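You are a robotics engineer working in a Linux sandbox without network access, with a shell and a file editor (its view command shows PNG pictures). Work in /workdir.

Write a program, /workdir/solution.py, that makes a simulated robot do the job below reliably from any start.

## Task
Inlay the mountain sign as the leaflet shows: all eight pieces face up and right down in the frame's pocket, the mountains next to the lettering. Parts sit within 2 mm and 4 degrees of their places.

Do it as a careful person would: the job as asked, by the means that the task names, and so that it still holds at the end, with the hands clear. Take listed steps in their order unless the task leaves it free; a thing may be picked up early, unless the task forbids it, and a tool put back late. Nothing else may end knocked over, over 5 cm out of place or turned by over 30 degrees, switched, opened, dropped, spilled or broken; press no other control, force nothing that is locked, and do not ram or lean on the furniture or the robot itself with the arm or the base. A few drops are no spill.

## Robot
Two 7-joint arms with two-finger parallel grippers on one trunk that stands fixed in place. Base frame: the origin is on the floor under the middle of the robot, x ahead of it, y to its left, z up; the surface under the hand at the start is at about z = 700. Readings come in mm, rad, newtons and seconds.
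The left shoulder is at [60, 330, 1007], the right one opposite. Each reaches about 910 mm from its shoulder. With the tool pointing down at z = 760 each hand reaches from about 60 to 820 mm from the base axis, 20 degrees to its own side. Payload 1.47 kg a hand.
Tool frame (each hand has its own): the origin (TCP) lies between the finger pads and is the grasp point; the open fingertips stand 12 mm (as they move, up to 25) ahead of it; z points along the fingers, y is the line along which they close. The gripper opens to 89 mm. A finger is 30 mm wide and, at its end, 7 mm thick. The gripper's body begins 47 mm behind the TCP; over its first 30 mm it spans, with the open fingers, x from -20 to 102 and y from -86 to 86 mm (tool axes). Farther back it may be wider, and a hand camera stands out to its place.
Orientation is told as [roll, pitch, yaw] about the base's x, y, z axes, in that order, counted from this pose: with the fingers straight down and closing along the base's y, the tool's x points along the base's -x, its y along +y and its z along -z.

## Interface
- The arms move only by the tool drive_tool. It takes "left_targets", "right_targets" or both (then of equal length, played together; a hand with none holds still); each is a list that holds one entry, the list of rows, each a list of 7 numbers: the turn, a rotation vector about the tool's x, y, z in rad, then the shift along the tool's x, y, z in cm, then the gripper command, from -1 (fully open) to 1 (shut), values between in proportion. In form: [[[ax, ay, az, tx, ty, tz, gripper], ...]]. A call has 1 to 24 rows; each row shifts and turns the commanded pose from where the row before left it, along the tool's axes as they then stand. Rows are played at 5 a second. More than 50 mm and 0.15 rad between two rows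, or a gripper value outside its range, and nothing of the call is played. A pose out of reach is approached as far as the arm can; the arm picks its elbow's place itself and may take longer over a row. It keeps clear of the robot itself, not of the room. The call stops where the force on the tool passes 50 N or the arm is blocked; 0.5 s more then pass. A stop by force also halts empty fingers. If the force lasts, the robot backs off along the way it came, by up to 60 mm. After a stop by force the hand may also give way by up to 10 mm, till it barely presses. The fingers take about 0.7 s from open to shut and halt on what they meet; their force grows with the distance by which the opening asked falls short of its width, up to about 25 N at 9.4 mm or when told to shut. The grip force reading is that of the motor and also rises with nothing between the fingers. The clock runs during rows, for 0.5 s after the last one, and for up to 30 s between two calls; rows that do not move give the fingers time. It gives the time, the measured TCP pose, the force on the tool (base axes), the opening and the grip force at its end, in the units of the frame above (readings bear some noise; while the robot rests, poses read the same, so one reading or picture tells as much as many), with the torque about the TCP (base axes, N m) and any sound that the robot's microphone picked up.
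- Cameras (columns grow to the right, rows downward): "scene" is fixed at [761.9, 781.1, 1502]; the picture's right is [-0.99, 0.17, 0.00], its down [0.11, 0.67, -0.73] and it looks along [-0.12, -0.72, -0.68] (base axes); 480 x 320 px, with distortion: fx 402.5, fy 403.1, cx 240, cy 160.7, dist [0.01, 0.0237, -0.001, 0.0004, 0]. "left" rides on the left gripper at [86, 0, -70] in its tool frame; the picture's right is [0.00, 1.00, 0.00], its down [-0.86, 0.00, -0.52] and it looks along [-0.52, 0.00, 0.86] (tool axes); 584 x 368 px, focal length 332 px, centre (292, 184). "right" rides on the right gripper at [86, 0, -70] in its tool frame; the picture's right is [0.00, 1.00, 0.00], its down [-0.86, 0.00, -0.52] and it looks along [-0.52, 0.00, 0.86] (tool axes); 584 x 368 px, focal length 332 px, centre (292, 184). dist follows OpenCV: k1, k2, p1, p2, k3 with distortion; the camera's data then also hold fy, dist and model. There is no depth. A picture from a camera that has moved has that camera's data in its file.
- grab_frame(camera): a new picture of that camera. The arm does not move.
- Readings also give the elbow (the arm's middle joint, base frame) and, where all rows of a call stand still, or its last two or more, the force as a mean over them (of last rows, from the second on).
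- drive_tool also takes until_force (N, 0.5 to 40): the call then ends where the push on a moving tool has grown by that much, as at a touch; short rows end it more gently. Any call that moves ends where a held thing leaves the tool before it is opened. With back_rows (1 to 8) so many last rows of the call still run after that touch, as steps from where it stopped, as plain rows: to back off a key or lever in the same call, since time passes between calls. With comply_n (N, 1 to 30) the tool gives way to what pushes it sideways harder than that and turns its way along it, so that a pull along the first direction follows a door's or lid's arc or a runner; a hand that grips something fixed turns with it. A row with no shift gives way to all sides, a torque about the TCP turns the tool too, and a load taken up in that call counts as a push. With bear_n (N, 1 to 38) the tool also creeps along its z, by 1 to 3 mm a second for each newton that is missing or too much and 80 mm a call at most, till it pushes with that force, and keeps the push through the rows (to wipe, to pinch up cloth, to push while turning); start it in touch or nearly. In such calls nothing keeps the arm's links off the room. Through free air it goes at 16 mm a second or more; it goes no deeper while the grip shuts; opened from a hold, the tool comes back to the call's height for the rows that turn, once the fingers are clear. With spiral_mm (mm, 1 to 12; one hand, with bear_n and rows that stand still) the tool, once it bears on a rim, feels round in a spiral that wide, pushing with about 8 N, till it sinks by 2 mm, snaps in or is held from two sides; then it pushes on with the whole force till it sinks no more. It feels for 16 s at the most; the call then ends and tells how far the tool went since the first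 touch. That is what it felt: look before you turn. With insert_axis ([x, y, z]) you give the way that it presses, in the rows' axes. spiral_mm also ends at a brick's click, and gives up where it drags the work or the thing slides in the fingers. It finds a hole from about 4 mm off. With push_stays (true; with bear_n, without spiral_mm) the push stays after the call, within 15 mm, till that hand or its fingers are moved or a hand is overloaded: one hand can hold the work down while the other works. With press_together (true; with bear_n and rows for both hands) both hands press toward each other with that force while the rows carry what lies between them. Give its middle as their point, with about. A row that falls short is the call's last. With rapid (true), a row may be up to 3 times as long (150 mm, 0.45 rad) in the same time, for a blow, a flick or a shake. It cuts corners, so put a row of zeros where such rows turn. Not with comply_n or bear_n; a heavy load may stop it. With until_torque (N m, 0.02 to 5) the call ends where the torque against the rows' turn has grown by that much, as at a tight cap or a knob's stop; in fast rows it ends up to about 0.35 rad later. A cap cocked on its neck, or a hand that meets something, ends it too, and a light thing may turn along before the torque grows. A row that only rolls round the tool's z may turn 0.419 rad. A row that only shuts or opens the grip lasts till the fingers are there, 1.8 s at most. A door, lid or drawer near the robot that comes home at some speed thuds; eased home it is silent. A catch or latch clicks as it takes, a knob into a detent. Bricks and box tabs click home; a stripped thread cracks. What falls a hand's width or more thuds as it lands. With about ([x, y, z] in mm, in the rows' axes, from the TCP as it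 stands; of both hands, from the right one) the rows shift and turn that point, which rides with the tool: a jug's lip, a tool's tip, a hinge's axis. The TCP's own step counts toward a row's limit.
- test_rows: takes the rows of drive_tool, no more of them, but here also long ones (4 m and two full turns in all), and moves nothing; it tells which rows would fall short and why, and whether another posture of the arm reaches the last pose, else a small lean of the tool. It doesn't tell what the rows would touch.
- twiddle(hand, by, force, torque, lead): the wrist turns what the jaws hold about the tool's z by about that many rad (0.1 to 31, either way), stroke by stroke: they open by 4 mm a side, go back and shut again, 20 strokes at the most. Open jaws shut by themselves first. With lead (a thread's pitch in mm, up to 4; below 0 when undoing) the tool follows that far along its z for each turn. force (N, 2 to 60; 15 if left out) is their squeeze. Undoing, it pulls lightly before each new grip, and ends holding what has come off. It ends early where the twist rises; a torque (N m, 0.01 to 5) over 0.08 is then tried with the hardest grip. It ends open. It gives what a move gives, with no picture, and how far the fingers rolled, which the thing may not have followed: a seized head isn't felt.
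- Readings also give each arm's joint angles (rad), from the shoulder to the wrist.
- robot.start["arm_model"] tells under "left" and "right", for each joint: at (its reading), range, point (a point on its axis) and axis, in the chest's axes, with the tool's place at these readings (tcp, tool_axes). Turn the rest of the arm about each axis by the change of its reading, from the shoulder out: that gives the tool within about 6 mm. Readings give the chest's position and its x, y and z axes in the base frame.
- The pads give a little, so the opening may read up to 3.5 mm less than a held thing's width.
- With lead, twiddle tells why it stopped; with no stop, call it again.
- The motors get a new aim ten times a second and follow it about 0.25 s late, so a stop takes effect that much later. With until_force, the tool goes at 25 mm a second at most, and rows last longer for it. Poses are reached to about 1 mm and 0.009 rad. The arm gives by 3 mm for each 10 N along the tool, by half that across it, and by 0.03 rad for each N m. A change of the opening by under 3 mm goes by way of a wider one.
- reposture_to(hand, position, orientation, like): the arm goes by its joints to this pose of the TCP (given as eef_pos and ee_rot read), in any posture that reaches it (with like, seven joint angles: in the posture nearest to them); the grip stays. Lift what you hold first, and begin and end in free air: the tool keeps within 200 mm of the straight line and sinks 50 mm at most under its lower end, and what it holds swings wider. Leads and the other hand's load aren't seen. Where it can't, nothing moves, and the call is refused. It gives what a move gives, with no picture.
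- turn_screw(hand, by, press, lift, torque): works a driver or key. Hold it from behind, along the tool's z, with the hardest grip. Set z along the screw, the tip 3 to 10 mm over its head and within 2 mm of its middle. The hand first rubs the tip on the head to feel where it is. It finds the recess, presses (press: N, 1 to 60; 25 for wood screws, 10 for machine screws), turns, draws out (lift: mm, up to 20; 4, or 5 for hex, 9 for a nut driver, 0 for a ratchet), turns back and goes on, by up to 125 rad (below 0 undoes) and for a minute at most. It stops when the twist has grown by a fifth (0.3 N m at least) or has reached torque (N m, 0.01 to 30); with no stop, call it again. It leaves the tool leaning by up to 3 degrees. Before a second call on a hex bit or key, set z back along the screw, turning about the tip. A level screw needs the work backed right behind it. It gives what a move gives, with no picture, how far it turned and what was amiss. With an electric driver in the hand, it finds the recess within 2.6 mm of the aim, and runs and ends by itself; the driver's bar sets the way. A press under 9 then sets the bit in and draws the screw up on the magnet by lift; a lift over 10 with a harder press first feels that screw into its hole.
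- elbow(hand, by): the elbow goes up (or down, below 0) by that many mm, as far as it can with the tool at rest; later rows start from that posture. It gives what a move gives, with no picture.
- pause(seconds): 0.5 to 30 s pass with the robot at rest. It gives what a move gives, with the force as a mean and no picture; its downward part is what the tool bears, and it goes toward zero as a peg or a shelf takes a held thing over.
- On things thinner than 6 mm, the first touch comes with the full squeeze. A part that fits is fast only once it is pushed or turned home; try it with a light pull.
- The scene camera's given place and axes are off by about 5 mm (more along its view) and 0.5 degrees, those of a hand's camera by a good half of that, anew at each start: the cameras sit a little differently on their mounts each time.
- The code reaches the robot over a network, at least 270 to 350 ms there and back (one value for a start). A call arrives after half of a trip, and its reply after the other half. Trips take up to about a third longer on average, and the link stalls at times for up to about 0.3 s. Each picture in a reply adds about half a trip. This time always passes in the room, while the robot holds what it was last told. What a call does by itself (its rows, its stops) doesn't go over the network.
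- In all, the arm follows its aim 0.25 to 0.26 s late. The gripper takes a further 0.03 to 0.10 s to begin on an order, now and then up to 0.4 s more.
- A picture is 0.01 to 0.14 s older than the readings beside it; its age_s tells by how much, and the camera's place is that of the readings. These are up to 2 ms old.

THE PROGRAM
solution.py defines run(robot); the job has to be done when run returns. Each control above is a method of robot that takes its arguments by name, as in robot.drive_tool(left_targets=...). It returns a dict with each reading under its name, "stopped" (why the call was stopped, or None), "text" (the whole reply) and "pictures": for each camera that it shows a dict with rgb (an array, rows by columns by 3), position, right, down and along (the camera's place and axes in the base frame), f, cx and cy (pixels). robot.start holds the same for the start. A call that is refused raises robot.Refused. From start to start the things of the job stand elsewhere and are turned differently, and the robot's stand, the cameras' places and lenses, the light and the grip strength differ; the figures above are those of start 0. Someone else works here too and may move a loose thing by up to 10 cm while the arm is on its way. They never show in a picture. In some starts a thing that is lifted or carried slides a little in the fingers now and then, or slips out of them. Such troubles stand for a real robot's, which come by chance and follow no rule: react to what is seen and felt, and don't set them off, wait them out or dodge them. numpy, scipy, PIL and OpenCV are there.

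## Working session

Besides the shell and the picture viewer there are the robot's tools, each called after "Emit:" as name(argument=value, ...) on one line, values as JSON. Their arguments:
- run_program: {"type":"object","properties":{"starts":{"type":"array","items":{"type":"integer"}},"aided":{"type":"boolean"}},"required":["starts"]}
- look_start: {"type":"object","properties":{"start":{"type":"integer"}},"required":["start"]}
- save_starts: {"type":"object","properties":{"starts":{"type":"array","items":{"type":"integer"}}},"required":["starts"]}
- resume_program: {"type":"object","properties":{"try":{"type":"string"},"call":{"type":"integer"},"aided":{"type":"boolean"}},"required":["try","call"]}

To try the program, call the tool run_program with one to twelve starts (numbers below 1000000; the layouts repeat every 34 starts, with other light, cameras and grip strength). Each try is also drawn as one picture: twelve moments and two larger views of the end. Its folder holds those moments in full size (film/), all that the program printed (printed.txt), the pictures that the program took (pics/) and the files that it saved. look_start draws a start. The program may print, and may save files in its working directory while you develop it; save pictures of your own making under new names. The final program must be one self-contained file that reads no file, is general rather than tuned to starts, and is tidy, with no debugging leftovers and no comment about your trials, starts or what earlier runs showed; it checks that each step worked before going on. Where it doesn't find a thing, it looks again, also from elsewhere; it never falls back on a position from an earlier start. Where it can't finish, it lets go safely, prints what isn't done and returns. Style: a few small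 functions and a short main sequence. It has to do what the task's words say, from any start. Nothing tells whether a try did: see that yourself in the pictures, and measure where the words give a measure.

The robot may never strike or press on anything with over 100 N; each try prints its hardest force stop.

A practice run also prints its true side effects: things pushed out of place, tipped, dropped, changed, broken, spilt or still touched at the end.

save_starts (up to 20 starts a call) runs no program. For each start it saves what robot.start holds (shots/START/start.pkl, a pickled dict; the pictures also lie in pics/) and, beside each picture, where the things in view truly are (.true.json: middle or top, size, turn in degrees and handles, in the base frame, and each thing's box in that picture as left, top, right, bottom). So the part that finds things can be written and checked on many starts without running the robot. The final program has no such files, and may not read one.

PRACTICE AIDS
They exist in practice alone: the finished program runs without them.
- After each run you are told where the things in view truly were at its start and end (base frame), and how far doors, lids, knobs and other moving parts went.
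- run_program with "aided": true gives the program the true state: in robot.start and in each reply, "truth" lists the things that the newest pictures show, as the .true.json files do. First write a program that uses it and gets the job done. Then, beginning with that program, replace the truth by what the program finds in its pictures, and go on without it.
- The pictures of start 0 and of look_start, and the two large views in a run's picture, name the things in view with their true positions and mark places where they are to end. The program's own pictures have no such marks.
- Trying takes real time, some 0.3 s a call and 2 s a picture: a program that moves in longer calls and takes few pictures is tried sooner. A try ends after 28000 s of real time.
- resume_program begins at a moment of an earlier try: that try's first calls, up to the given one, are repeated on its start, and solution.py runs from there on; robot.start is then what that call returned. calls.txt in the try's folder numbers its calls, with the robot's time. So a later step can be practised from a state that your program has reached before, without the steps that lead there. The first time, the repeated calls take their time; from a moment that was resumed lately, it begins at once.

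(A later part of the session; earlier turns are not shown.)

View /workdir/runs/018_start12/film.png

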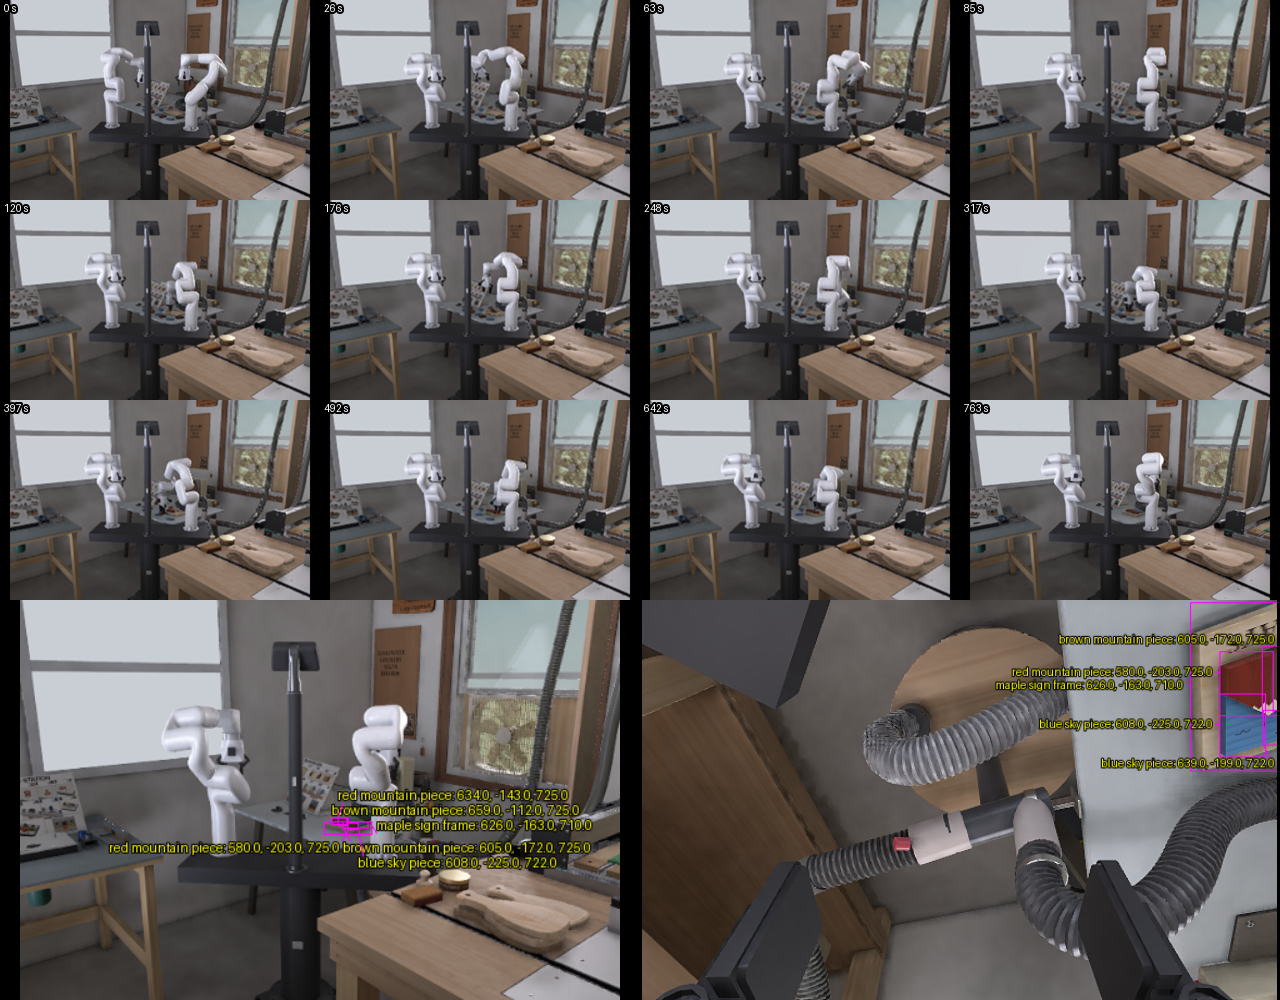

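```bash
cd /workdir && ls runs/018_start12/ runs/018_start12/pics | tail -12; tail -30 runs/018_start12/printed.txt; echo ======; cut -c1-200 runs/018_start10/printed.txt | sed -n 1,140p
```

```text
390_right.json
390_right.png
405_right.json
405_right.png
412_right.json
412_right.png
415_right.json
415_right.png
418_right.json
418_right.png
432_right.json
432_right.png
[346 688s]   watch blue sky piece 3 0.89 <-0.2 0.1 -0.0 yaw 0.0 tilt -0.0,-0.1>
[346 688s]   track frame [0.92] <-0.1 -0.0 -0.0 yaw 0.1 tilt 0.0,-0.0>
[350 694s] aimed <0.7 -1.9 2.0 yaw -0.1 tilt -0.6,0.3> 4.00 [3.40 -0.70 0.10] False
[351 697s] entered <0.6 -1.5 -2.4 yaw -0.1 tilt -0.7,0.3> -0.40 [0.50 -2.00 5.70] False
[352 698s] rested <0.6 -1.6 -2.3 yaw -0.2 tilt -0.6,0.3> -0.30 [3.40 -1.30 2.40] False
[356 706s] touched -0.14 [-0.50 0.00 1.70] stopped in row 12 (right hand): the force on the tool changed by as mu
[357 708s] PLAN blue sky piece 4 right 0.18 39.70 57.70 <-2.1 9.5 36.6 az 90.0 z 0.00,0.00> None
[359 714s]   at right <562.5 -26.5 795.6 az -87.1 z 0.00,-0.01> stretch 513 roll -1.07/-0.90
[360 714s]   track blue sky piece 4 [0.85] <0.1 0.1 0.0 yaw -0.0 tilt 0.0,0.0>
[365 724s] gripped 39.70 39.70 <-0.3 0.5 0.5 yaw 0.2 tilt -0.2,-0.0> [0.60 0.60 0.30]
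[367 727s]   watch blue sky piece 4 0.85 <-0.2 -0.7 -0.0 yaw 0.0 tilt 0.0,0.2>
[368 731s]   at right <623.7 -242.9 782.0 az -38.9 z -0.01,-0.00> stretch 497 roll -2.31/-2.07
[370 732s]   watch blue sky piece 4 0.79 <-0.0 -0.3 0.1 yaw 0.0 tilt 0.0,0.6>
[370 732s]   track frame [0.97] <1.4 -2.2 -0.0 yaw -0.5 tilt -0.0,0.0>
[373 737s]   watch blue sky piece 4 0.89 <0.0 -0.0 0.0 yaw 0.0 tilt 0.0,0.2>
[373 737s]   track frame [1.00] <0.0 -0.3 -0.0 yaw 0.1 tilt 0.0,0.0>
[376 742s] aimed <0.0 -0.6 2.1 yaw -0.1 tilt 0.2,0.0> 3.09 [-0.30 0.90 -0.30] False
[377 744s] entered <-0.2 -0.5 -1.0 yaw -0.1 tilt -0.1,0.3> 0.05 [1.00 0.60 2.80] False
[378 745s] rested <-0.2 -0.5 -1.0 yaw -0.1 tilt -0.1,0.3> 0.05 [0.10 0.30 3.10] False
[382 753s] touched -0.04 [-0.20 -0.30 0.80] stopped in row 13 (right hand): the force on the tool changed by as mu
[386 758s] frame [0.76 0.00] <624.6 -163.4 699.4 yaw -129.0 tilt 0.0,-0.0>
[386 758s] inspect brown mountain piece 1 0.79 0.90 <-0.2 -0.6 0.0 yaw -0.3 tilt -0.0,0.0>
[386 758s] inspect red mountain piece 2 0.58 0.92 <-0.5 -0.7 0.0 yaw -0.0 tilt -0.0,0.0>
[386 758s] inspect brown mountain piece 3 0.63 0.89 <-0.1 -0.7 0.0 yaw -0.1 tilt -0.0,0.0>
[386 758s] inspect red mountain piece 4 0.83 0.91 <0.0 -0.6 0.0 yaw -0.2 tilt 0.0,0.0>
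[386 758s] inspect blue sky piece 1 0.68 0.80 <-0.5 -0.1 0.0 yaw -0.3 tilt -0.0,-0.0>
[386 758s] inspect blue sky piece 2 0.64 0.85 <0.3 0.2 -0.0 yaw 3.5 tilt -0.0,-0.0>
[386 758s] inspect blue sky piece 3 0.67 0.85 <-0.6 -0.1 0.0 yaw -0.9 tilt 0.0,-0.0>
[386 758s] inspect blue sky piece 4 0.62 0.83 <-0.4 0.2 -0.0 yaw -0.4 tilt 0.0,-0.0>
[387 763s]   at right <311.7 -347.4 1037.4 az -59.8 z -0.00,0.00> stretch 329 roll -2.17/-2.27
======
[2 0s] frame [0.74 0.00 0.00 0.75 0.32 0.00 0.00] <661.1 323.1 696.9 yaw -95.9 tilt 0.0,-0.0>
[4 9s]   at right <308.3 -346.0 1039.0 az -50.1 z 0.00,0.00> stretch 328 roll -2.33/-2.09
[8 15s]   at left <660.8 524.0 1030.1 az -90.1 z 0.00,0.30> stretch 594 roll -1.41/-1.60
[17 26s]   at left <561.3 623.2 1031.2 az -60.3 z 0.34,-0.59> stretch 577 roll -1.20/-1.40
[27 38s]   at left <461.6 425.1 1029.3 az -119.7 z -0.34,-0.59> stretch 539 roll -0.60/-0.66
[37 52s]   at left <461.7 22.1 1033.3 az 60.5 z 0.34,0.59> stretch 535 roll 1.04/0.83
[47 64s]   at left <560.2 323.0 1029.6 az 90.2 z 0.00,0.68> stretch 510 roll 1.10/1.13
[56 75s]   at left <562.9 122.9 1032.3 az 59.8 z -0.15,-0.25> stretch 551 roll 1.88/1.92
[65 85s]   at left <663.0 122.3 1028.4 az 30.0 z 0.38,0.22> stretch 550 roll 2.01/2.05
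[72 91s] frame [0.95 0.00 0.00 0.84 0.00 0.00 0.00 0.00 0.00 0.00 0.84 0.00 0.00 0.00 0.00 0.00 0.00 0.00 0.00 0.94 0.00 0.00 0.00 0.00 0.00 0.00 0.16 0.00 0.00 0.00 0.00 0.00] <656.2 327.9 697.3 yaw 
[74 113s]   at left <662.4 320.3 857.7 az 135.2 z 0.14,-0.14> stretch 500 roll 0.94/1.09
[77 117s]   at left <628.2 281.0 848.5 az 59.9 z 0.08,0.13> stretch 486 roll 1.85/1.95
[81 121s] mount 0.93 <660.2 327.9 699.8 yaw -96.0 tilt -0.0,-0.0>
[83 128s] touched -0.43 [0.60 1.10 0.80] stopped in row 13 (left hand): the force on the tool changed by as muc
[84 130s] calibrated left 0.92 <2.0 -0.3 -0.0 yaw -0.3 tilt -0.1,-0.1> <660.2 327.9 699.3 yaw -96.0 tilt -0.0,-0.0>
[84 130s] found blue sky piece 2 0.88 <556.5 485.5 699.3 yaw -71.9 tilt -0.0,0.0>
[84 130s] found blue sky piece 3 0.85 <645.5 495.9 699.3 yaw -107.4 tilt -0.0,-0.0>
[84 130s] found blue sky piece 4 0.84 <491.5 388.2 699.3 yaw -76.3 tilt -0.0,-0.0>
[84 130s] found blue sky piece 1 0.80 <481.0 213.5 699.3 yaw 71.7 tilt 0.0,0.0>
[84 130s] found brown mountain piece 3 0.77 <502.3 312.1 699.3 yaw -83.5 tilt -0.0,-0.0>
[84 130s] found brown mountain piece 1 0.76 <665.3 175.2 699.3 yaw -87.2 tilt -0.0,-0.0>
[84 130s] PLAN brown mountain piece 1 left 0.95 39.70 57.70 <-2.6 -9.4 45.2 az -90.0 z -0.00,0.21> None
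[86 158s]   at left <644.1 176.4 803.5 az -177.3 z 0.20,0.01> stretch 482 roll -0.42/0.01
[88 159s]   track brown mountain piece 1 [0.81] <-0.1 -0.1 0.0 yaw -0.4 tilt -0.0,0.0>
[94 171s] gripped 0.20 39.70 <-0.9 -0.5 -0.7 yaw -0.2 tilt 0.0,-0.2> [-0.50 1.20 0.00]
Looking again: the fingers missed the brown mountain piece 1.
[98 178s]   at left <712.6 423.6 953.2 az -120.3 z -0.00,0.01> stretch 615 roll -0.90/-0.75
[99 178s] frame [0.96 0.00 0.00] <660.3 327.7 699.3 yaw -96.0 tilt -0.0,-0.0>
[101 183s]   at left <682.6 188.1 900.2 az -150.0 z 0.17,0.10> stretch 542 roll -0.88/-0.73
[104 188s]   at left <642.3 253.6 880.3 az -74.8 z 0.04,-0.14> stretch 512 roll -1.82/-1.63
[109 192s]     rank 2.78 0.85 <594.9 142.9 699.3 yaw -84.6 tilt 0.0,-0.0>
[109 192s]     rank 2.78 0.85 <594.9 142.9 699.3 yaw -84.6 tilt 0.0,-0.0>
[109 192s]     rank 2.78 0.85 <594.9 142.9 699.3 yaw -84.6 tilt 0.0,-0.0>
[109 192s]     rank 2.78 0.85 <594.9 142.9 699.3 yaw -84.6 tilt 0.0,-0.0>
[109 192s] located brown mountain piece 1 2.78 0.85 <594.9 142.9 699.3 yaw -84.6 tilt 0.0,-0.0> <248.0 -30.7 -13.0 yaw 11.4 tilt 0.0,0.0>
[109 192s] found brown mountain piece 3 0.85 <501.3 312.5 699.3 yaw -82.9 tilt -0.0,0.0>
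[109 192s] found blue sky piece 1 0.79 <481.1 213.2 699.3 yaw 71.4 tilt -0.0,0.0>
[109 192s] PLAN brown mountain piece 1 left 0.00 39.70 57.70 <-2.6 -9.9 42.6 az -90.0 z 0.00,0.00> None
[111 208s]   at left <584.8 145.5 802.9 az -174.7 z 0.00,-0.00> stretch 481 roll -0.43/-0.41
[112 208s]   track brown mountain piece 1 [0.92] <-0.4 -0.5 0.0 yaw 0.1 tilt -0.0,0.0>
[116 217s] gripped 39.80 39.70 <-0.5 0.2 -0.7 yaw -0.3 tilt -0.0,-0.1> [0.20 0.80 -0.70]
[118 220s]   watch brown mountain piece 1 0.82 <0.3 2.8 -0.1 yaw 0.0 tilt -0.0,0.0>
[119 224s]   at left <639.1 388.4 787.9 az 174.4 z -0.00,-0.00> stretch 507 roll 0.20/0.23
[120 224s]   watch brown mountain piece 1 0.71 <0.1 0.1 0.0 yaw -0.0 tilt 0.0,-0.2>
[120 224s]   slid? 0.95 3.10 <0.2 -0.2 -0.4 yaw -0.2 tilt 0.0,-1.9>
[120 224s]   track frame [0.99] <-0.3 -0.1 0.0 yaw -0.0 tilt 0.0,-0.0>
[126 231s]   watch brown mountain piece 1 0.79 <0.0 -0.0 0.0 yaw 0.0 tilt -0.0,0.1>
[126 231s]   track frame [0.96] <0.1 0.0 0.0 yaw -0.1 tilt -0.0,-0.0>
[127 234s] aimed <0.7 1.3 1.4 yaw -0.3 tilt 0.0,-0.0> 8.15 [0.10 0.10 -1.30] False
[128 237s] entered <1.1 1.9 -7.9 yaw -0.3 tilt 0.0,-0.0> -1.15 [0.60 -0.30 -0.20] False
[129 239s] rested <0.1 0.8 -7.5 yaw -0.2 tilt 0.1,0.2> -0.81 [1.30 -1.90 0.60] False
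[133 246s] touched 0.08 [-0.70 0.20 0.90] stopped in row 12 (left hand): the force on the tool changed by as muc
Looking again: the red mountain piece 2 has not been seen yet.
[136 252s]   at left <689.0 222.5 955.6 az 105.2 z 0.00,0.00> stretch 594 roll 1.14/1.07
[137 252s] frame [0.91 0.00 0.00 0.00] <659.4 328.7 699.4 yaw -95.7 tilt 0.0,-0.0>
[142 261s]   at left <620.9 255.7 879.6 az 60.4 z 0.08,0.13> stretch 490 roll 1.80/1.71
[146 265s]     rank 1.97 0.80 <452.8 498.1 699.4 yaw -91.9 tilt -0.0,-0.0>
[146 265s]     rank 1.97 0.80 <452.8 498.1 699.4 yaw -91.9 tilt -0.0,-0.0>
[146 265s]     rank 1.77 0.36 <743.4 483.6 737.6 az -19.0 z 0.19,-0.60>
[146 265s]     rank 1.73 0.32 <740.4 480.7 739.1 az -14.4 z 0.16,-0.59>
[146 265s] located red mountain piece 2 1.97 0.80 <452.8 498.1 699.4 yaw -91.9 tilt -0.0,-0.0> <-126.4 -210.0 -13.0 yaw 3.8 tilt -0.0,0.0>
[146 265s] found brown mountain piece 3 0.95 <502.2 312.8 699.4 yaw -82.1 tilt -0.0,0.0>
[146 265s] found blue sky piece 4 0.90 <491.6 388.0 699.4 yaw -76.1 tilt -0.0,-0.0>
[146 265s] found blue sky piece 3 0.89 <645.3 496.3 699.4 yaw -107.7 tilt -0.0,-0.0>
[146 265s] found blue sky piece 1 0.86 <480.5 213.2 699.4 yaw 71.0 tilt -0.0,0.0>
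[146 265s] found blue sky piece 2 0.84 <556.3 485.7 699.4 yaw -71.5 tilt -0.0,-0.0>
[146 265s] found red mountain piece 4 0.79 <753.6 487.6 699.4 yaw -74.9 tilt -0.0,0.0>
[146 265s] PLAN red mountain piece 2 left 0.00 39.70 57.70 <1.5 0.0 42.6 az -90.0 z 0.00,0.00> None
[148 285s]   at left <453.0 496.1 801.8 az 177.9 z -0.00,0.00> stretch 354 roll 0.43/0.45
[149 285s]   track red mountain piece 2 [0.94] <1.2 -0.2 0.0 yaw -0.0 tilt -0.0,-0.0>
[155 296s] gripped 39.60 39.70 <0.4 0.3 -0.2 yaw 0.2 tilt 0.2,-0.0> [0.40 0.00 0.40]
[157 299s]   watch red mountain piece 2 0.70 <0.5 2.6 -0.0 yaw -0.0 tilt 0.0,-0.3>
[157 299s]   slid? 0.78 2.71 <0.2 2.4 -0.4 yaw 0.2 tilt -0.0,-1.5>
[158 303s]   at left <646.8 342.9 790.2 az 174.3 z 0.01,-0.00> stretch 509 roll 0.13/0.10
[159 303s]   watch red mountain piece 2 0.48 <-0.3 1.5 -0.0 yaw -0.0 tilt 0.0,-0.2>
[159 303s]   slid? 0.69 4.07 <-0.2 1.8 -0.9 yaw 0.1 tilt -0.0,2.3>
[159 303s]   track frame [0.88] <0.6 -0.2 0.1 yaw 0.1 tilt 0.0,0.0>
[163 309s]   watch red mountain piece 2 0.76 <-0.0 -0.1 0.0 yaw 0.0 tilt 0.0,0.0>
[163 309s]   track frame [1.00] <0.2 0.3 0.1 yaw 0.0 tilt -0.0,-0.0>
[164 312s] aimed <-0.7 0.9 2.5 yaw 0.2 tilt -0.2,0.0> 5.43 [0.40 0.20 -0.30] False
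[165 314s] entered <-0.8 1.0 -0.4 yaw 0.2 tilt -0.2,-0.1> 2.50 [-0.70 -0.80 -0.30] True
[167 316s]   watch red mountain piece 2 0.73 <0.1 -0.3 0.1 yaw -0.0 tilt 0.0,-0.3>
[167 316s]   slid? 0.79 7.81 <-0.2 -2.6 -2.4 yaw 0.3 tilt -0.2,-5.2>
[167 316s]   track frame [1.00] <-0.5 -0.2 -0.0 yaw 0.0 tilt -0.0,-0.0>
[170 321s]   watch red mountain piece 2 0.71 <0.0 -0.1 0.0 yaw -0.0 tilt 0.0,-0.2>
[170 321s]   slid? 0.85 7.65 <-0.2 -2.6 -2.7 yaw 0.1 tilt -0.1,-5.1>
[170 321s]   track frame [0.99] <0.1 0.1 0.0 yaw -0.0 tilt -0.0,-0.0>
[173 326s] aimed <-1.8 1.2 1.5 yaw 0.1 tilt 0.4,0.2> 4.50 [-0.30 -2.70 0.50] False
[174 329s] entered <-1.7 1.5 0.0 yaw 0.3 tilt 0.3,0.1> 2.97 [-0.10 -1.00 0.40] True
[176 331s]   watch red mountain piece 2 0.73 <-0.0 0.0 -0.0 yaw -0.0 tilt 0.0,-0.1>
[176 331s]   slid? 0.83 7.26 <-0.3 -2.4 -2.6 yaw 0.2 tilt -0.1,-4.8>
[176 331s]   track frame [0.99] <-1.5 -0.5 -0.0 yaw -0.3 tilt -0.0,-0.0>
[179 335s]   watch red mountain piece 2 0.73 <0.0 -0.1 0.0 yaw -0.0 tilt 0.0,-0.1>
[179 335s]   slid? 0.85 7.40 <-0.3 -2.5 -2.6 yaw 0.2 tilt -0.1,-4.9>
[179 335s]   track frame [0.99] <0.2 0.1 0.1 yaw -0.0 tilt 0.0,-0.0>
[183 342s] aimed <-2.1 -0.0 1.4 yaw 0.0 tilt 0.1,0.2> 4.56 [-0.60 -1.80 -0.60] False
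[184 345s] entered <-2.3 1.1 -0.2 yaw -0.0 tilt 0.0,0.3> 2.99 [0.10 -1.60 0.80] True
[186 347s]   watch red mountain piece 2 0.75 <-0.0 0.0 0.0 yaw -0.0 tilt 0.0,-0.0>
[186 347s]   track frame [1.00] <-1.5 0.1 -0.0 yaw -0.1 tilt -0.0,-0.0>
[190 352s]   watch red mountain piece 2 0.73 <0.0 -0.1 0.0 yaw -0.0 tilt 0.0,-0.1>
[190 352s]   slid? 0.85 7.37 <-0.3 -2.4 -2.6 yaw 0.2 tilt -0.1,-4.9>
[190 352s]   track frame [0.99] <-0.3 -0.1 0.0 yaw -0.0 tilt -0.0,-0.0>
[193 358s] aimed <-2.1 3.0 2.4 yaw 0.0 tilt 0.2,-0.2> 5.50 [0.70 -2.20 0.10] False
[194 360s] entered <-2.1 1.9 -0.3 yaw 0.1 tilt 0.1,-0.3> 2.76 [-0.20 -1.00 0.20] True
Looking again: the red mountain piece 2 does not go into its slot.
[197 368s]   at left <588.0 184.5 776.2 az 173.9 z -0.03,0.00> stretch 479 roll -0.16/-0.20
[199 373s] laid <-1.8 -0.4 3.5 yaw -0.2 tilt 0.0,0.4>
[203 381s]   at left <710.2 428.0 954.3 az -119.9 z -0.00,-0.00> stretch 614 roll -0.90/-0.84
[204 381s] frame [0.92 0.00 0.00 0.00 0.00] <659.3 332.5 699.6 yaw -96.3 tilt -0.0,-0.0>
[206 386s]   at left <606.7 201.0 898.3 az -150.0 z 0.17,0.10> stretch 469 roll -0.92/-0.91
[209 390s]   at left <566.6 266.3 879.5 az -75.1 z 0.04,-0.14> stretch 436 roll -1.79/-1.75
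[213 394s]     rank 2.53 0.70 <585.4 191.6 699.6 yaw -97.5 tilt 0.0,0.0>
[213 394s]     rank 2.53 0.70 <585.4 191.6 699.6 yaw -97.5 tilt 0.0,0.0>
[213 394s]     rank 2.53 0.70 <585.4 191.6 699.6 yaw -97.5 tilt 0.0,0.0>
[213 394s]     rank 2.53 0.70 <585.4 191.6 699.6 yaw -97.5 tilt 0.0,0.0>
[213 394s] located red mountain piece 2 2.53 0.70 <585.4 191.6 699.6 yaw -97.5 tilt 0.0,0.0> <169.7 -45.5 -13.0 yaw -1.2 tilt 0.0,0.0>
[213 394s] found blue sky piece 4 0.86 <491.6 388.4 699.6 yaw -76.3 tilt -0.0,-0.0>
[213 394s] found brown mountain piece 3 0.86 <501.7 312.7 699.6 yaw -82.8 tilt -0.0,0.0>
[213 394s] found blue sky piece 1 0.82 <481.0 213.6 699.6 yaw 71.5 tilt -0.0,0.0>
[213 394s] PLAN red mountain piece 2 left 0.00 39.70 57.70 <1.5 0.0 42.6 az -90.0 z 0.00,0.00> None
[215 411s]   at left <586.4 190.7 802.7 az 172.8 z 0.01,0.00> stretch 469 roll -0.14/-0.21
[216 411s]   track red mountain piece 2 [0.96] <0.0 0.3 -0.0 yaw 0.5 tilt -0.0,-0.0>
[222 422s] gripped 39.60 39.70 <-0.1 0.8 -0.0 yaw 0.2 tilt 0.0,-0.2> [0.50 0.60 0.60]
  STOP stopped in row 8 (left hand): the held thing left the tool; the commanded pose is now the measured one
Looking again: the red mountain piece 2 slipped out of the fingers.
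[226 432s]   at left <711.6 428.1 954.7 az -120.1 z 0.00,-0.00> stretch 614 roll -0.89/-0.86
[227 432s] frame [0.92 0.00 0.00] <659.3 332.6 699.6 yaw -96.3 tilt -0.0,-0.0>
[229 436s]   at left <604.3 206.1 897.6 az -150.0 z 0.17,0.10> stretch 465 roll -0.92/-0.93
[232 441s]   at left <561.7 272.0 881.0 az -75.1 z 0.03,-0.15> stretch 434 roll -1.77/-1.74
[236 444s]     rank 2.72 0.84 <588.3 177.7 699.6 yaw -97.9 tilt 0.0,0.0>
[236 444s]     rank 2.72 0.84 <588.3 177.7 699.6 yaw -97.9 tilt 0.0,0.0>
[236 444s]     rank 2.72 0.84 <588.3 177.7 699.6 yaw -97.9 tilt 0.0,0.0>
[236 444s]     rank 2.72 0.84 <588.3 177.7 699.6 yaw -97.9 tilt 0.0,0.0>
[236 444s] located red mountain piece 2 2.72 0.84 <588.3 177.7 699.6 yaw -97.9 tilt 0.0,0.0> <183.3 -41.0 -13.0 yaw -1.5 tilt 0.0,0.0>
[236 444s] found brown mountain piece 3 0.86 <502.0 312.7 699.6 yaw -82.6 tilt -0.0,0.0>
[236 444s] found blue sky piece 1 0.82 <481.0 213.5 699.6 yaw 71.4 tilt -0.0,0.0>
[236 444s] found blue sky piece 4 0.82 <491.8 388.4 699.6 yaw -75.8 tilt -0.0,-0.0>
[236 444s] PLAN red mountain piece 2 left 0.00 39.70 57.70 <1.5 0.0 42.6 az -90.0 z 0.00,0.00> None
[238 461s]   at left <587.7 175.6 801.4 az 172.4 z 0.00,0.00> stretch 475 roll -0.15/-0.26
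[239 461s]   track red mountain piece 2 [0.94] <0.1 -0.3 0.0 yaw 0.3 tilt -0.0,-0.0>
```

```bash
cd /workdir && cat src/a_model.py src/b_vision.py
```

```text
"""Inlay the mountain sign: four mountains, then four sky pieces, left to right.

Lengths are in mm, angles in rad, poses are 4 x 4 matrices. A thing's own axes are those
of the finished sign: x along the lettering, y toward the sky, z up from its underside.
"""
import copy
import itertools

import cv2
import numpy as np
from scipy.ndimage import gaussian_filter1d, map_coordinates
from scipy.spatial import cKDTree
from scipy.spatial.transform import Rotation

TABLE = 700.0
RIM, FLOOR = 21.0, 13.0             # heights of the frame's face and of its pocket's floor
POCKET = (-80.3, -43.3, 80.3, 62.3)
RIDGE = (32, 74, 46, 66, 30)        # the skyline over the pocket's lower edge, strip by strip
STRIP, PICTURE, KERF, BEVEL = 40.0, 105.0, 0.15, 0.8


class Trouble(Exception):
    """A step did not work out."""


# ---------------------------------------------------------------- poses and shapes

def shift(x=0.0, y=0.0, z=0.0):
    pose = np.eye(4)
    pose[:3, 3] = x, y, z
    return pose


def turn(x=0.0, y=0.0, z=0.0):
    pose = np.eye(4)
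    pose[:3, :3] = cv2.Rodrigues(np.array([x, y, z], float))[0]
    return pose


def twist(six):
    return shift(*six[:3]) @ turn(*six[3:])


def inverse(pose):
    return np.linalg.inv(pose)


def apply(pose, points):
    return points @ pose[:3, :3].T + pose[:3, 3]


def apply_each(poses, points):
    return points @ poses[:, :3, :3].transpose(0, 2, 1) + poses[:, None, :3, 3]


def rotvec(pose):
    return Rotation.from_matrix(pose[:3, :3]).as_rotvec()


def unit(v):
    return v / (np.linalg.norm(v, axis=-1, keepdims=True) + 1e-12)


def heading(pose):
    return np.arctan2(pose[1, 0], pose[0, 0])


def slant(pose):
    """Angle between a thing's z axis and the vertical."""
    return np.arccos(np.clip(pose[2, 2], -1, 1))


def apart(a, b):
    """Distance and angle between two poses."""
    between = inverse(a) @ b
    return np.linalg.norm(between[:3, 3]), np.linalg.norm(rotvec(between))


def rectangle(x0, y0, x1, y1):
    return np.array([(x0, y0), (x1, y0), (x1, y1), (x0, y1)], float)


def at_height(outline, z):
    return np.c_[outline, np.full(len(outline), z)]


def sides(outline):
    """Start, end and outward normal of each side of a counter-clockwise outline."""
    ends = np.roll(outline, -1, axis=0)
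    return list(zip(outline, ends, unit((ends - outline)[:, ::-1] * [1, -1])))


def inset(outline, by):
    normals = np.array([n for _, _, n in sides(outline)])
    before = np.roll(normals, 1, axis=0)
    return outline - by * (normals + before) / (1 + (normals * before).sum(1))[:, None]


class Thing:
    """An upright prism of one colour, with the pose at which it was last seen."""

    def __init__(self, name, colour, outline, height, rounding):
        self.name, self.colour, self.outline, self.height = name, colour, outline, height
        self.rounding = rounding
        self.corners = np.r_[at_height(outline, 0), at_height(outline, height)]
        self.pose = None
        self.edges = []                     # start, end and the normals of the two faces
        core, up = sides(inset(outline, rounding)), np.array([0, 0, 1.0])
        for (a, b, n), (_, _, before) in zip(core, core[-1:] + core[:-1]):
            low, high = at_height([a, b], rounding), at_height([a, b], height - rounding)
            n, before = np.r_[n, 0], np.r_[before, 0]
            self.edges += [(*high, up, n), (*low, -up, n), (low[0], high[0], before, n)]
        self.lips = []                      # the sharp edges round a pocket
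        self.peak = None                    # the corner under a snow cap
        xs, ys = (np.arange(lo + 2, hi, 4.0) for lo, hi in zip(outline.min(0), outline.max(0)))
        grid = np.array([p for p in itertools.product(xs, ys)
                         if all((p - a) @ n < 0 for a, _, n in sides(outline))])
        rim = np.concatenate([np.linspace(a, b, int(np.linalg.norm(b - a) / 3))
                              for a, b, _ in sides(outline)])
        self.face = at_height(grid, height)
        self.skin = np.concatenate([self.face] + [at_height(rim, z)
                                                  for z in np.arange(height, 0, -7)])

    def snowy(self, points):
        if self.peak is None:
            return np.zeros(len(points), bool)
        return (np.linalg.norm(points - self.peak, axis=1) < 20) & (points[:, 2] > self.height - 1)


class Frame(Thing):
    def __init__(self):
        super().__init__("frame", "maple", rectangle(-98, -80, 98, 80), RIM, rounding=2.0)
        up = np.array([0, 0, 1.0])
        self.lips = [(*at_height([a, b], RIM), up, -np.r_[n, 0])
                     for a, b, n in sides(rectangle(*POCKET))]
        sunken = ((self.skin[:, :2] > POCKET[:2]) & (self.skin[:, :2] < POCKET[2:])).all(axis=1)
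        self.skin[sunken, 2] = FLOOR


class Piece(Thing):
    def __init__(self, strip, sky):
        left, right = RIDGE[strip:strip + 2]
        if sky:
            shape = [(0, left), (STRIP, right), (STRIP, PICTURE), (0, PICTURE)]
        else:
            shape = [(0, 0), (STRIP, 0), (STRIP, right), (0, left)]
        shape = inset(np.array(shape, float), KERF) + [strip * STRIP - 80, -43]
        moments = cv2.moments(shape.astype(np.float32))
        middle = np.array([moments["m10"], moments["m01"]]) / moments["m00"]
        colour = "blue" if sky else ("brown", "red")[strip % 2]
        name = f"{colour} {'sky' if sky else 'mountain'} piece {strip + 1}"
        super().__init__(name, colour, shape - middle, 18.0 if sky else 24.0, BEVEL)
        self.strip, self.sky = strip, sky
        self.slot = shift(*middle, FLOOR)   # its place in the frame
        if not sky:
            self.peak = np.r_[max(self.outline, key=lambda p: p[1]), self.height]
        self.shell = np.r_[self.skin, self.face * [1, 1, 0]][::2]
        self.grasp = None                   # the tool's pose in its axes while it is held
        self.pressed = self.inlaid = False


# ---------------------------------------------------------------- seeing

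def camera_pose(picture):
    pose = shift(*picture["position"])
    axes = np.array([picture["right"], picture["down"], picture["along"]]).T
    pose[:3, :3] = Rotation.from_matrix(axes).as_matrix()
    return pose


def table_white(rgb):
    """The colour of the bright, neutral part of a picture."""
    top = rgb.max(2).astype(float)
    neutral = top - rgb.min(2) < 0.2 * top
    return np.median(rgb[neutral & (top >= np.percentile(top[neutral], 60))], axis=0)


def colour_masks(rgb, white):
    r, g, b = np.moveaxis((cv2.GaussianBlur(rgb, (0, 0), 0.7) + 3) / white, 2, 0)
    warm, yellow, bright = np.log(r / g), np.log(g / b), np.maximum(r, b)
    masks = {
        "blue": ((warm + yellow < -0.36) & (bright > 0.2)) | ((yellow > 0.65) & (warm < 0.4)),
        "red": warm > 0.56,
        "brown": (warm - 0.6 * yellow > 0.09) & (warm > 0.16) & (warm < 0.56) & (bright < 0.9),
        "maple": (warm + yellow > 0.15) & (yellow > 0.06) & (yellow < 0.45)
                 & (warm - 0.6 * yellow < 0.09) & (bright > 0.4),
    }
    return {name: mask.astype(np.float32) for name, mask in masks.items()}


def sample(image, pixels):
    return map_coordinates(image, [pixels[..., 1], pixels[..., 0]], order=1, mode="nearest")


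class Relief:
    """The heights of the table and of flat things on it, drawn a little lean in 1 mm cells."""
    CORNER = np.array([0, -800])

    def __init__(self, things, level):
        self.things = things
        heights = np.full((1600, 1200), level, np.float32)
        for thing in things:
            tops = [(thing.outline, thing.height)] + [(rectangle(*POCKET), FLOOR)] * bool(thing.lips)
            for outline, z in tops if slant(thing.pose) < 0.1 else []:
                top = apply(thing.pose, at_height(outline, z))
                cv2.fillConvexPoly(heights, np.round(top[:, :2] - self.CORNER).astype(np.int32), top[:, 2].min())
        heights = cv2.morphologyEx(heights, cv2.MORPH_CLOSE, np.ones((3, 3), np.uint8))
        self.heights = cv2.erode(heights, np.ones((5, 5), np.uint8))

    def depth(self, points):
        """How far points lie under the surface."""
        x, y = np.moveaxis(np.round(points[..., :2] - self.CORNER).astype(int), -1, 0)
        return self.heights[y.clip(0, 1599), x.clip(0, 1199)] - points[..., 2]

    def covers(self, points, eye):
        sight = unit(eye - points)
        return np.any([self.depth(points + way * sight) > 1.5 for way in (2, 7, 13, 21, 32)], axis=0)


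class View:
    """A picture from a hand camera, with the pose that the hand had."""

    def __init__(self, arm, picture):
        self.arm = arm
        self.rgb = picture["rgb"].astype(np.float32)
        self.hand = camera_pose(picture) @ inverse(arm.given_mount)
        self.focal = picture["f"]
        self.centre = np.array([picture["cx"], picture["cy"]]) - 0.5
        self.size = np.array(self.rgb.shape[1::-1])
        self.masks = colour_masks(self.rgb, arm.white)
        self.relief = None
        self.hidden = np.zeros(self.rgb.shape[:2], np.uint8)
        for box, side in itertools.product(hand_boxes(arm.read("finger_gap"))[:3], (1, -1)):
            self.hide(self.hand, np.array(list(itertools.product(*box.T))) * [1, side, 1], 1)

    def hide(self, pose, corners, margin):
        hull = cv2.convexHull(np.round(self.project(pose, corners)).astype(np.int32))
        cv2.fillConvexPoly(self.hidden, hull, 1)
        cv2.polylines(self.hidden, [hull], True, 1, 2 * margin)

    def behind(self, things):
        """The same view without the parts that these things cover."""
        view = copy.copy(self)
        view.hidden = self.hidden.copy()
        for thing in things:
            view.hide(thing.pose, thing.corners, 4)
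        return view

    def among(self, relief):
        """The same view without the points that lie behind this relief."""
        view = copy.copy(self)
        view.relief = relief
        return view

    @property
    def camera(self):
        return self.hand @ self.arm.mount

    def pixels(self, seen):
        """Pixels of points given in the camera's axes."""
        return seen[:, :2] / np.maximum(seen[:, 2:], 5) * self.focal + self.centre

    def project(self, pose, points):
        return self.pixels(apply(inverse(self.camera) @ pose, points))

    def rays(self, pixels):
        return np.c_[(pixels - self.centre) / self.focal, np.ones(len(pixels))]

    def point_at(self, pixel, z):
        """Where a pixel's ray comes down to a height, or None."""
        camera = self.camera
        ray = camera[:3, :3] @ self.rays(np.array([pixel]))[0]
        return camera[:3, 3] + ray * (z - camera[2, 3]) / ray[2] if ray[2] < -0.2 else None

    def shows(self, pixels, margin=0):
        inside = ((pixels >= margin) & (pixels <= self.size - 1 - margin)).all(axis=-1)
        return inside & (sample(self.hidden, pixels) == 0)


def edge_points(thing, pose, view, inner):
    """Points on a thing's outline in a view, and on its inner edges if asked.

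    Returns them with their edges' directions and the normals away from the thing's colour.
    """
    eye = (inverse(pose) @ view.camera)[:3, 3]
    found = []
    for edges, is_lip in ((thing.edges, False), (thing.lips if inner else [], True)):
        for a, b, one, other in edges:
            sight, along = unit(eye - (a + b) / 2), unit(b - a)
            least, most = sorted([one @ sight, other @ sight])
            out = unit(np.cross(along, sight))
            out *= np.sign(out @ (one + other if least <= 0 else other))
            if most < 0.05:
                continue
            if is_lip:
                offset = 0
            elif least <= 0:
                offset = thing.rounding * out
            elif inner and least > 0.12 and not thing.lips:
                offset = thing.rounding * unit(one + other)
            else:
                continue
            length = np.linalg.norm(np.diff(view.project(pose, np.array([a, b])), axis=0))
            steps = np.linspace(0, 1, int(np.clip(length / 8, 2, 24)) + 2)[1:-1, None]
            points = a + steps * (b - a) + offset
            found += [(p, along, out) for p in points[~thing.snowy(points)]]
    found = np.array(found).reshape(-1, 3, 3)
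    if view.relief:
        found = found[~view.relief.covers(apply(pose, found[:, 0]), view.camera[:3, 3])]
    return np.moveaxis(found[view.shows(view.project(pose, found[:, 0]), 5)], 1, 0)


def match_edges(thing, pose, view, reach):
    """Look across each edge for its place in the picture: by colour if far, by contrast if near.

    Returns the matched points, their pixels and normals, and how many points were looked for.
    """
    near = reach < 5
    points, along, out = edge_points(thing, pose, view, near)
    pixels = view.project(pose, points)
    tangent = unit(view.project(pose, points + along) - pixels)
    normal = tangent[:, ::-1] * [1, -1]
    normal *= np.sign(((view.project(pose, points + out) - pixels) * normal).sum(1))[:, None]
    offsets = np.arange(-reach - 3, reach + 3.1, 0.5)
    grid = (pixels[:, None, None] + offsets[:, None, None] * normal[:, None, None]
            + np.arange(-3, 4, 1.5)[:, None] * tangent[:, None, None])
    if near:
        rgb = np.stack([sample(view.rgb[..., c], grid).mean(2) for c in range(3)], axis=-1)
        energy = gaussian_filter1d(np.square(np.gradient(rgb, axis=1)).sum(2), 1.6, axis=1)
        strength = np.sqrt(energy[:, 6:-6]) / 2
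    else:
        own = sample(view.masks[thing.colour], grid).mean(2)
        strength = own[:, 3:-9] + own[:, 1:-11] - own[:, 9:-3] - own[:, 11:-1]
    offsets, index = offsets[6:-6], np.arange(len(points))
    best = (strength * (1 - 0.3 * (offsets / reach) ** 2)).argmax(1).clip(1, len(offsets) - 2)
    low, peak, high = (strength[index, best + k] for k in (-1, 0, 1))
    fine = (0.5 * (low - high) / np.minimum(low - 2 * peak + high, -1e-6)).clip(-1, 1)
    matched = pixels + normal * (offsets[best] + 0.5 * fine)[:, None]
    return points[peak > 1], matched[peak > 1], normal[peak > 1], len(points)


def solve(residuals, x, spread, scale):
    """Robust Gauss-Newton steps from x, held back by the spread expected of each unknown."""
    stiffness = np.diag(1 / np.square(spread))
    for softness in (4, 2, 1, 1):
        now = residuals(x)
        slope = np.array([residuals(x + 1e-4 * e) - now for e in np.eye(len(x))]).T / 1e-4
        weight = 1 / (1 + (now / (scale * softness)) ** 2) ** 2 / (2 * scale) ** 2
        x = x - np.linalg.solve((slope.T * weight) @ slope + stiffness,
                                (slope.T * weight) @ now + stiffness @ x)
    return x


FLAT = np.array([30, 30, 1e-3, 1e-5, 1e-5, 0.5])       # spreads: may only slide and turn
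LEVEL = np.array([30, 30, 2, 1e-5, 1e-5, 0.5])         # may also lie higher or lower
SETTLED = np.array([30, 30, 0.1, 1e-5, 1e-5, 0.5])
FREE = np.array([30, 30, 20, 0.4, 0.4, 0.5])
MOUNT = np.array([3, 3, 3, 0.007, 0.007, 0.007])


def fit(thing, start, views, spread=FLAT, reaches=(12, 6, 3, 2), mount=False, axes=np.eye(4)):
< truncated 75 characters >ed.

    The spreads count along the given axes, which ride with the thing. Returns the pose and
    the share of the edge points that lie on an edge in the pictures.
    """
    arm, spread = views[0].arm, np.r_[spread, MOUNT] if mount else spread
    x = np.zeros(len(spread))

    def place(x):
        if mount:
            arm.mount = arm.given_mount @ twist(x[6:])
        return start @ axes @ twist(x[:6]) @ inverse(axes)

    def residuals(x):
        pose = place(x)
        return np.concatenate([((view.project(pose, points) - pixels) * normal).sum(1)
                               for view, (points, pixels, normal, _) in zip(views, matches)])

    for reach in reaches:
        matches = [match_edges(thing, place(x), view, reach) for view in views]
        x = solve(residuals, x, spread, reach / 4)
    return place(x), (np.abs(residuals(x)) < 0.8).sum() / max(12, sum(m[3] for m in matches))


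def stencil(thing, pose, view):
    """Weights that add up a colour mask to 1 where the thing lies so, and their corner pixel."""
    hull = cv2.convexHull(view.project(pose, thing.corners).astype(np.float32))[:, 0]
    border = max(2, int(0.1 * np.sqrt(cv2.contourArea(hull))))
    corner = np.floor(hull.min(0)).astype(int) - border
    body = np.zeros((np.ceil(hull.max(0)).astype(int) - corner + border + 1)[::-1], np.uint8)
    cv2.fillConvexPoly(body, np.round((hull - corner) * 8).astype(np.int32), 1, shift=3)
    ring = cv2.dilate(body, np.ones((2 * border + 1,) * 2, np.uint8)) - body
    if isinstance(thing, Frame):
        pocket = view.project(pose, at_height(rectangle(*POCKET), RIM))
        cv2.fillConvexPoly(body, np.round(pocket - corner).astype(np.int32), 0)
    elif thing.peak is not None:
        snow = view.project(pose, np.r_[thing.face[thing.snowy(thing.face)], [thing.peak]])
        cv2.fillConvexPoly(body, cv2.convexHull(np.round(snow - corner).astype(np.int32)), 0)
    return (body / body.sum() - ring / ring.sum()).astype(np.float32), corner


def window(image, corner, size):
    """A part of an image, filled up with zeros beyond its borders."""
    move = np.array([[1, 0, -corner[0]], [0, 1, -corner[1]]], float)
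    return cv2.warpAffine(image, move, tuple(int(n) for n in size), flags=cv2.INTER_NEAREST)


def likeness(thing, pose, view):
    """How well the patch of the thing's colour has its outline: 1 at best."""
    middle = apply(inverse(view.camera) @ pose, np.zeros((1, 3)))
    if middle[0, 2] < 60 or np.abs(view.pixels(middle) - view.centre).max() > view.centre[0]:
        return 0.0
    weights, corner = stencil(thing, pose, view)
    return float((window(view.masks[thing.colour], corner, weights.shape[::-1]) * weights).sum())


def candidates(thing, view, z):
    """Rough poses of a thing lying flat, the best few for each patch of its colour."""
    mask = view.masks[thing.colour]
    patches = cv2.morphologyEx(mask, cv2.MORPH_OPEN, np.ones((5, 5), np.uint8)).astype(np.uint8)
    _, _, stats, middles = cv2.connectedComponentsWithStats(patches)
    for (x, y, w, h, area), middle in zip(stats[1:], middles[1:]):
        spot = view.point_at(middle, z + thing.height / 2)
        if spot is None or np.hypot(*spot[:2]) > 1100:
            continue
        place = shift(spot[0], spot[1], z)
        expected = (stencil(thing, place, view)[0] > 0).sum()
        if not 0.4 * expected < area < 5 * expected:
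            continue
        found = []
        for yaw in np.radians(np.arange(0, 360, 10)):
            weights, corner = stencil(thing, place @ turn(z=yaw), view)
            slack = np.array([w, h]) // 2
            scores = cv2.matchTemplate(window(mask, corner - slack, weights.shape[::-1] + 2 * slack),
                                       weights, cv2.TM_CCORR)
            _, score, _, where = cv2.minMaxLoc(scores)
            spot = view.point_at(middle + where - slack, z + thing.height / 2)
            if spot is not None and score > 0.45:
                found.append((score, shift(spot[0], spot[1], z) @ turn(z=yaw)))
        kept = []
        for _, pose in sorted(found, key=lambda f: -f[0]):
            if len(kept) < 3 and all(apart(pose, k)[0] > 20 or apart(pose, k)[1] > 0.5 for k in kept):
                kept.append(pose)
        yield from kept


def painted(thing, pose, view):
    """Whether the frame's lettering or a mountain's snow shows where it belongs."""
    if isinstance(thing, Frame):
        strip = np.mgrid[-67:-55:1.0, -70:70:1.0][::-1].reshape(2, -1).T
        grey = sample(view.rgb[..., 1], view.project(pose, at_height(strip, RIM))).reshape(12, -1)
        return np.median(np.abs(grey[:, 4:] - grey[:, :-4]).mean(0)) > 0.06 * grey.mean()
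    if thing.peak is None:
        return True
    grey = sample(view.rgb[..., 1], view.project(pose, thing.face))
    snow = np.linalg.norm(thing.face - thing.peak, axis=1) < 13
    own = sample(view.masks[thing.colour], view.project(pose, thing.face[snow]))
    return own.mean() < 0.5 and np.median(grey[snow]) > 1.6 * np.median(grey[~snow])


def quality(thing, pose, views, support):
    """How sure a fit is, from 0 to 1."""
    if not any(painted(thing, pose, view) for view in views):
        return 0.0
    return (support + np.mean([likeness(thing, pose, view) for view in views])) / 2


def sightings(thing, views, z, spread=LEVEL):
    """Fitted poses at which the views may show a thing, each with its quality, the best first."""
    found = []
    for view in views:
        for pose in candidates(thing, view, z):
            if any(apart(pose, p)[0] < 8 and apart(pose, p)[1] < 0.2 for _, p in found):
                continue
            pose, _ = fit(thing, pose, [view], reaches=(12, 6))
            shown = [v for v in views if v is view or v.shows(v.project(pose, thing.face)).all()]
            pose, support = fit(thing, pose, shown, spread, reaches=(6, 3, 2))
            found.append((quality(thing, pose, shown, support), pose))
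    return sorted(found, key=lambda f: -f[0])


class Evidence:
    """What a view says for or against many poses of a piece at once."""

    def __init__(self, view, piece):
        self.view, self.piece = view, piece
        own = view.masks[piece.colour]
        self.own = cv2.morphologyEx(own, cv2.MORPH_CLOSE, np.ones((9, 9), np.uint8))
        alike = [thing for thing in view.relief.things if thing.colour == piece.colour]
        self.unexplained = cv2.morphologyEx(own * (1 - view.behind(alike).hidden), cv2.MORPH_OPEN,
                                            np.ones((3, 3), np.uint8))
        grey = cv2.GaussianBlur(np.log(view.rgb + 20) * 60 - 150, (0, 0), 0.7).clip(0, 255)
        edges = cv2.Canny(grey.astype(np.uint8), 8, 16, L2gradient=True) > 0
        dx, dy = (cv2.Sobel(grey, -1, *order) for order in ((1, 0), (0, 1)))
        across = np.arctan2(2 * (dx * dy).sum(2), (dx ** 2 - dy ** 2).sum(2))
        self.distance = np.array([
            cv2.distanceTransform(np.uint8(~edges | (np.cos(across - k * np.pi / 6) < 0.85)), cv2.DIST_L2, 3)
            for k in range(12)])

    def look_up(self, image, pixels, *layer):
        column, row = np.moveaxis(np.round(pixels).clip(0, self.view.size - 1).astype(int), -1, 0)
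        return image[(*layer, row, column)]

    def project(self, points):
        return self.view.project(np.eye(4), points.reshape(-1, 3)).reshape(*points.shape[:-1], 2)

    def covered(self, points):
        return ((self.look_up(self.view.hidden, self.project(points)) > 0)
                | self.view.relief.covers(points, self.view.camera[:3, 3]))

    def score(self, poses, blur):
        """High where the edges lie on edges, the piece's colour is inside and none is left outside."""
        piece, eye = self.piece, self.view.camera[:3, 3]
        a, b, one, other = np.moveaxis(np.array(piece.edges), 1, 0)
        sight = np.einsum("nji,nj->ni", poses[:, :3, :3], eye - poses[:, :3, 3])[:, None] - a
        facing = ((sight * one).sum(2) > 0) | ((sight * other).sum(2) > 0)
        start, end = apply_each(poses, a), apply_each(poses, b)
        way = self.project(end) - self.project(start)
        layer = np.round(np.arctan2(-way[..., 0], way[..., 1]) * 12 / np.pi).astype(int) % 12
        points = start + np.linspace(0.1, 0.9, 5)[:, None, None, None] * (end - start)
        weight = facing * np.linalg.norm(way, axis=2) * ~self.covered(points) / 5
        near = np.exp(-self.look_up(self.distance, self.project(points), layer) / blur)
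        middle = piece.corners.mean(0)
        inner = apply_each(poses, middle + 0.75 * (piece.corners - middle))
        outer = apply_each(poses, middle + 1.3 * (np.r_[piece.corners, (a + b) / 2] - middle))
        return ((near * weight).sum((0, 2)) / (weight.sum((0, 2)) + 40)
                + 0.5 * np.maximum(self.look_up(self.own, self.project(inner)), self.covered(inner)).mean(1)
                - 0.3 * self.look_up(self.unexplained, self.project(outer)).mean(1))

    def gain(self, pose):
        """The share of the piece's outline that is filled with colour that nothing else explains."""
        hull = np.zeros(self.own.shape, np.uint8)
        corners = np.round(self.view.project(pose, self.piece.corners)).astype(np.int32)
        cv2.fillConvexPoly(hull, cv2.convexHull(corners), 1)
        return (self.unexplained * hull).sum() / max(1, hull.sum())


def locate(piece, views, spot, level, guesses):
    """The pose of a piece that lies anyhow near a spot, and how well it fits the views."""
    random, relief = np.random.default_rng(0), views[0].relief
    evidence, middle = [Evidence(view, piece) for view in views], shift(z=piece.height / 2)
    grid = np.mgrid[-130:130:4, -130:130:4, 8:62:4].reshape(3, -1).T + [*spot, level]
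    votes = [np.where(e.view.shows(pixels), 2 * e.look_up(e.own, pixels) + e.look_up(e.unexplained, pixels) - 2, 0)
             for e in evidence for pixels in [e.project(grid)]]
    grid = grid[(np.sum(votes, axis=0) >= 2) & (relief.depth(grid) < -6)]

    def scattered(count, distance, angles):
        poses = np.tile(np.eye(4), (count, 1, 1))
        poses[:, :3, :3] = Rotation.from_rotvec(random.normal(size=(count, 3)) * angles).as_matrix()
        poses[:, :3, 3] = random.normal(size=(count, 3)) * distance
        return poses

    def scores(poses, blur):
        sunk = relief.depth(apply_each(poses, piece.shell[::5])).max(1)
        return (np.mean([e.score(poses, blur) for e in evidence], axis=0)
                - np.maximum(np.maximum(sunk - blur, -sunk - 3 * blur), 0) / 30)

    def search(tilt):
        poses = scattered(6000, 0, [0, 0, 9]) @ scattered(6000, 2, [0.25, 0.25, 0]) @ tilt(6000)
        poses[:, :3, 3] += random.choice(grid, len(poses))
        poses = poses[np.argsort(-scores(poses @ inverse(middle), 6))[:60]]
        for size in np.geomspace(4, 0.6, 14):
            tried = poses @ scattered(20 * len(poses), size, size / 25).reshape(20, -1, 4, 4)
            tried[0] = poses
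            merit = scores(tried.reshape(-1, 4, 4) @ inverse(middle), 1 + size).reshape(20, -1)
            order = np.argsort(-merit.max(0))[:int(0.85 * len(poses)) + 1]
            poses = tried[merit.argmax(0)[order], order]
        return list(poses[:2] @ inverse(middle))

    def ranked(pose, spread, bonus=0.0):
        pose, support = fit(piece, pose, views, spread, (4, 3, 2))
        gain = np.mean([e.gain(pose) for e in evidence])
        return support + scores(pose[None], 1.5)[0] + gain + bonus, support, pose

    upright, over = np.eye(4), turn(x=np.pi)
    standing = np.array([turn(-np.pi / 2 * y, np.pi / 2 * x) for _, _, (x, y) in sides(piece.outline)])
    tilts = [lambda n: upright, lambda n: upright, lambda n: over, lambda n: random.choice(standing, n),
             lambda n: scattered(n, 0, 3)]
    loose = [ranked(pose, FREE) for tilt in tilts * (len(grid) >= 10) for pose in search(tilt)]
    floors = [shift(*pose[:2, 3], z) @ turn(z=heading(pose)) for _, _, pose in loose
              for z in (level, level + FLOOR) if slant(pose) < 0.15 and abs(pose[2, 3] - z) < 5]
    found = loose + [ranked(pose, FLAT, bonus=0.15) for pose in guesses + floors]
    for r in sorted(found, key=lambda r: -r[0])[:4]: log("    rank", *r)
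    return max(found, key=lambda f: f[0], default=(0, 0, None))


def detail(view, coarse):
    """A view's brightness without what is coarser than so many pixels."""
    grey = 330 * np.sqrt(view.rgb.mean(2) / float(view.arm.white.mean()))
    return cv2.GaussianBlur(grey, (0, 0), 0.8) - cv2.GaussianBlur(grey, (0, 0), coarse)


def edge_image(image, least=15):
    return cv2.Canny((128 + image / 2).clip(0, 255).astype(np.uint8), least, 1.5 * least, L2gradient=True)


def stereo(first, others):
    """Points on sharp edges, in the first camera's axes, from a sweep over depths."""
    def near_edges(image):
        return cv2.blur(image, (7, 7))[rows, columns]

    lens = np.array([[first.focal, 0, first.centre[0]], [0, first.focal, first.centre[1]], [0, 0, 1]])
    own = detail(first, 3)
    sharp = edge_image(detail(first, 30)) & cv2.dilate(edge_image(own), np.ones((2, 2), np.uint8))
    rows, columns = np.nonzero(sharp * (1 - cv2.dilate(first.hidden, np.ones((15, 15), np.uint8))))
    nearness = np.linspace(1 / 900, 1 / 170, 240)
    scores = np.ones((len(others), len(nearness), len(rows)), np.float32)
    for view, score in zip(others, scores):
        between, image = inverse(view.camera) @ first.camera, detail(view, 3)
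        for k, near in enumerate(nearness):
            warp = lens @ (between[:3, :3] + np.outer(between[:3, 3], [0, 0, near])) @ inverse(lens)
            seen = cv2.warpPerspective(image, warp, own.shape[::-1],
                                       flags=cv2.INTER_LINEAR | cv2.WARP_INVERSE_MAP)
            score[k] = 2 * near_edges(seen * own) / (near_edges(seen ** 2 + own ** 2) + 1)
    worst, scores = scores.min(0), scores.mean(0)
    best, index = scores.argmax(0).clip(1, len(nearness) - 2), np.arange(len(rows))
    low, peak, high = (scores[best + k, index] for k in (-1, 0, 1))
    rival = np.where(np.abs(np.arange(len(nearness))[:, None] - best) > 4, worst, -1).max(0)
    fine = (0.5 * (low - high) / np.minimum(low - 2 * peak + high, -1e-6)).clip(-1, 1)
    depth = 1 / (nearness[best] + fine * (nearness[1] - nearness[0]))
    sure = worst[best, index] > np.maximum(0.72, rival + 0.1)
    points = (first.rays(np.c_[columns, rows]) * depth[:, None])[sure]
    return points[cKDTree(points).query_ball_point(points, 8, return_length=True) >= 5]


def witnessed(points, views):
    """For each point, how many of the views show its place, and how many show an edge there."""
    counts = np.zeros((len(points), 2))
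    for view in views:
        pixels = view.project(np.eye(4), points)
        distance = cv2.distanceTransform(255 - edge_image(detail(view, 30), 10), cv2.DIST_L2, 3)
        counts += view.shows(pixels, 5)[:, None] * np.c_[np.ones(len(points)), sample(distance, pixels) < 3]
    return counts
```

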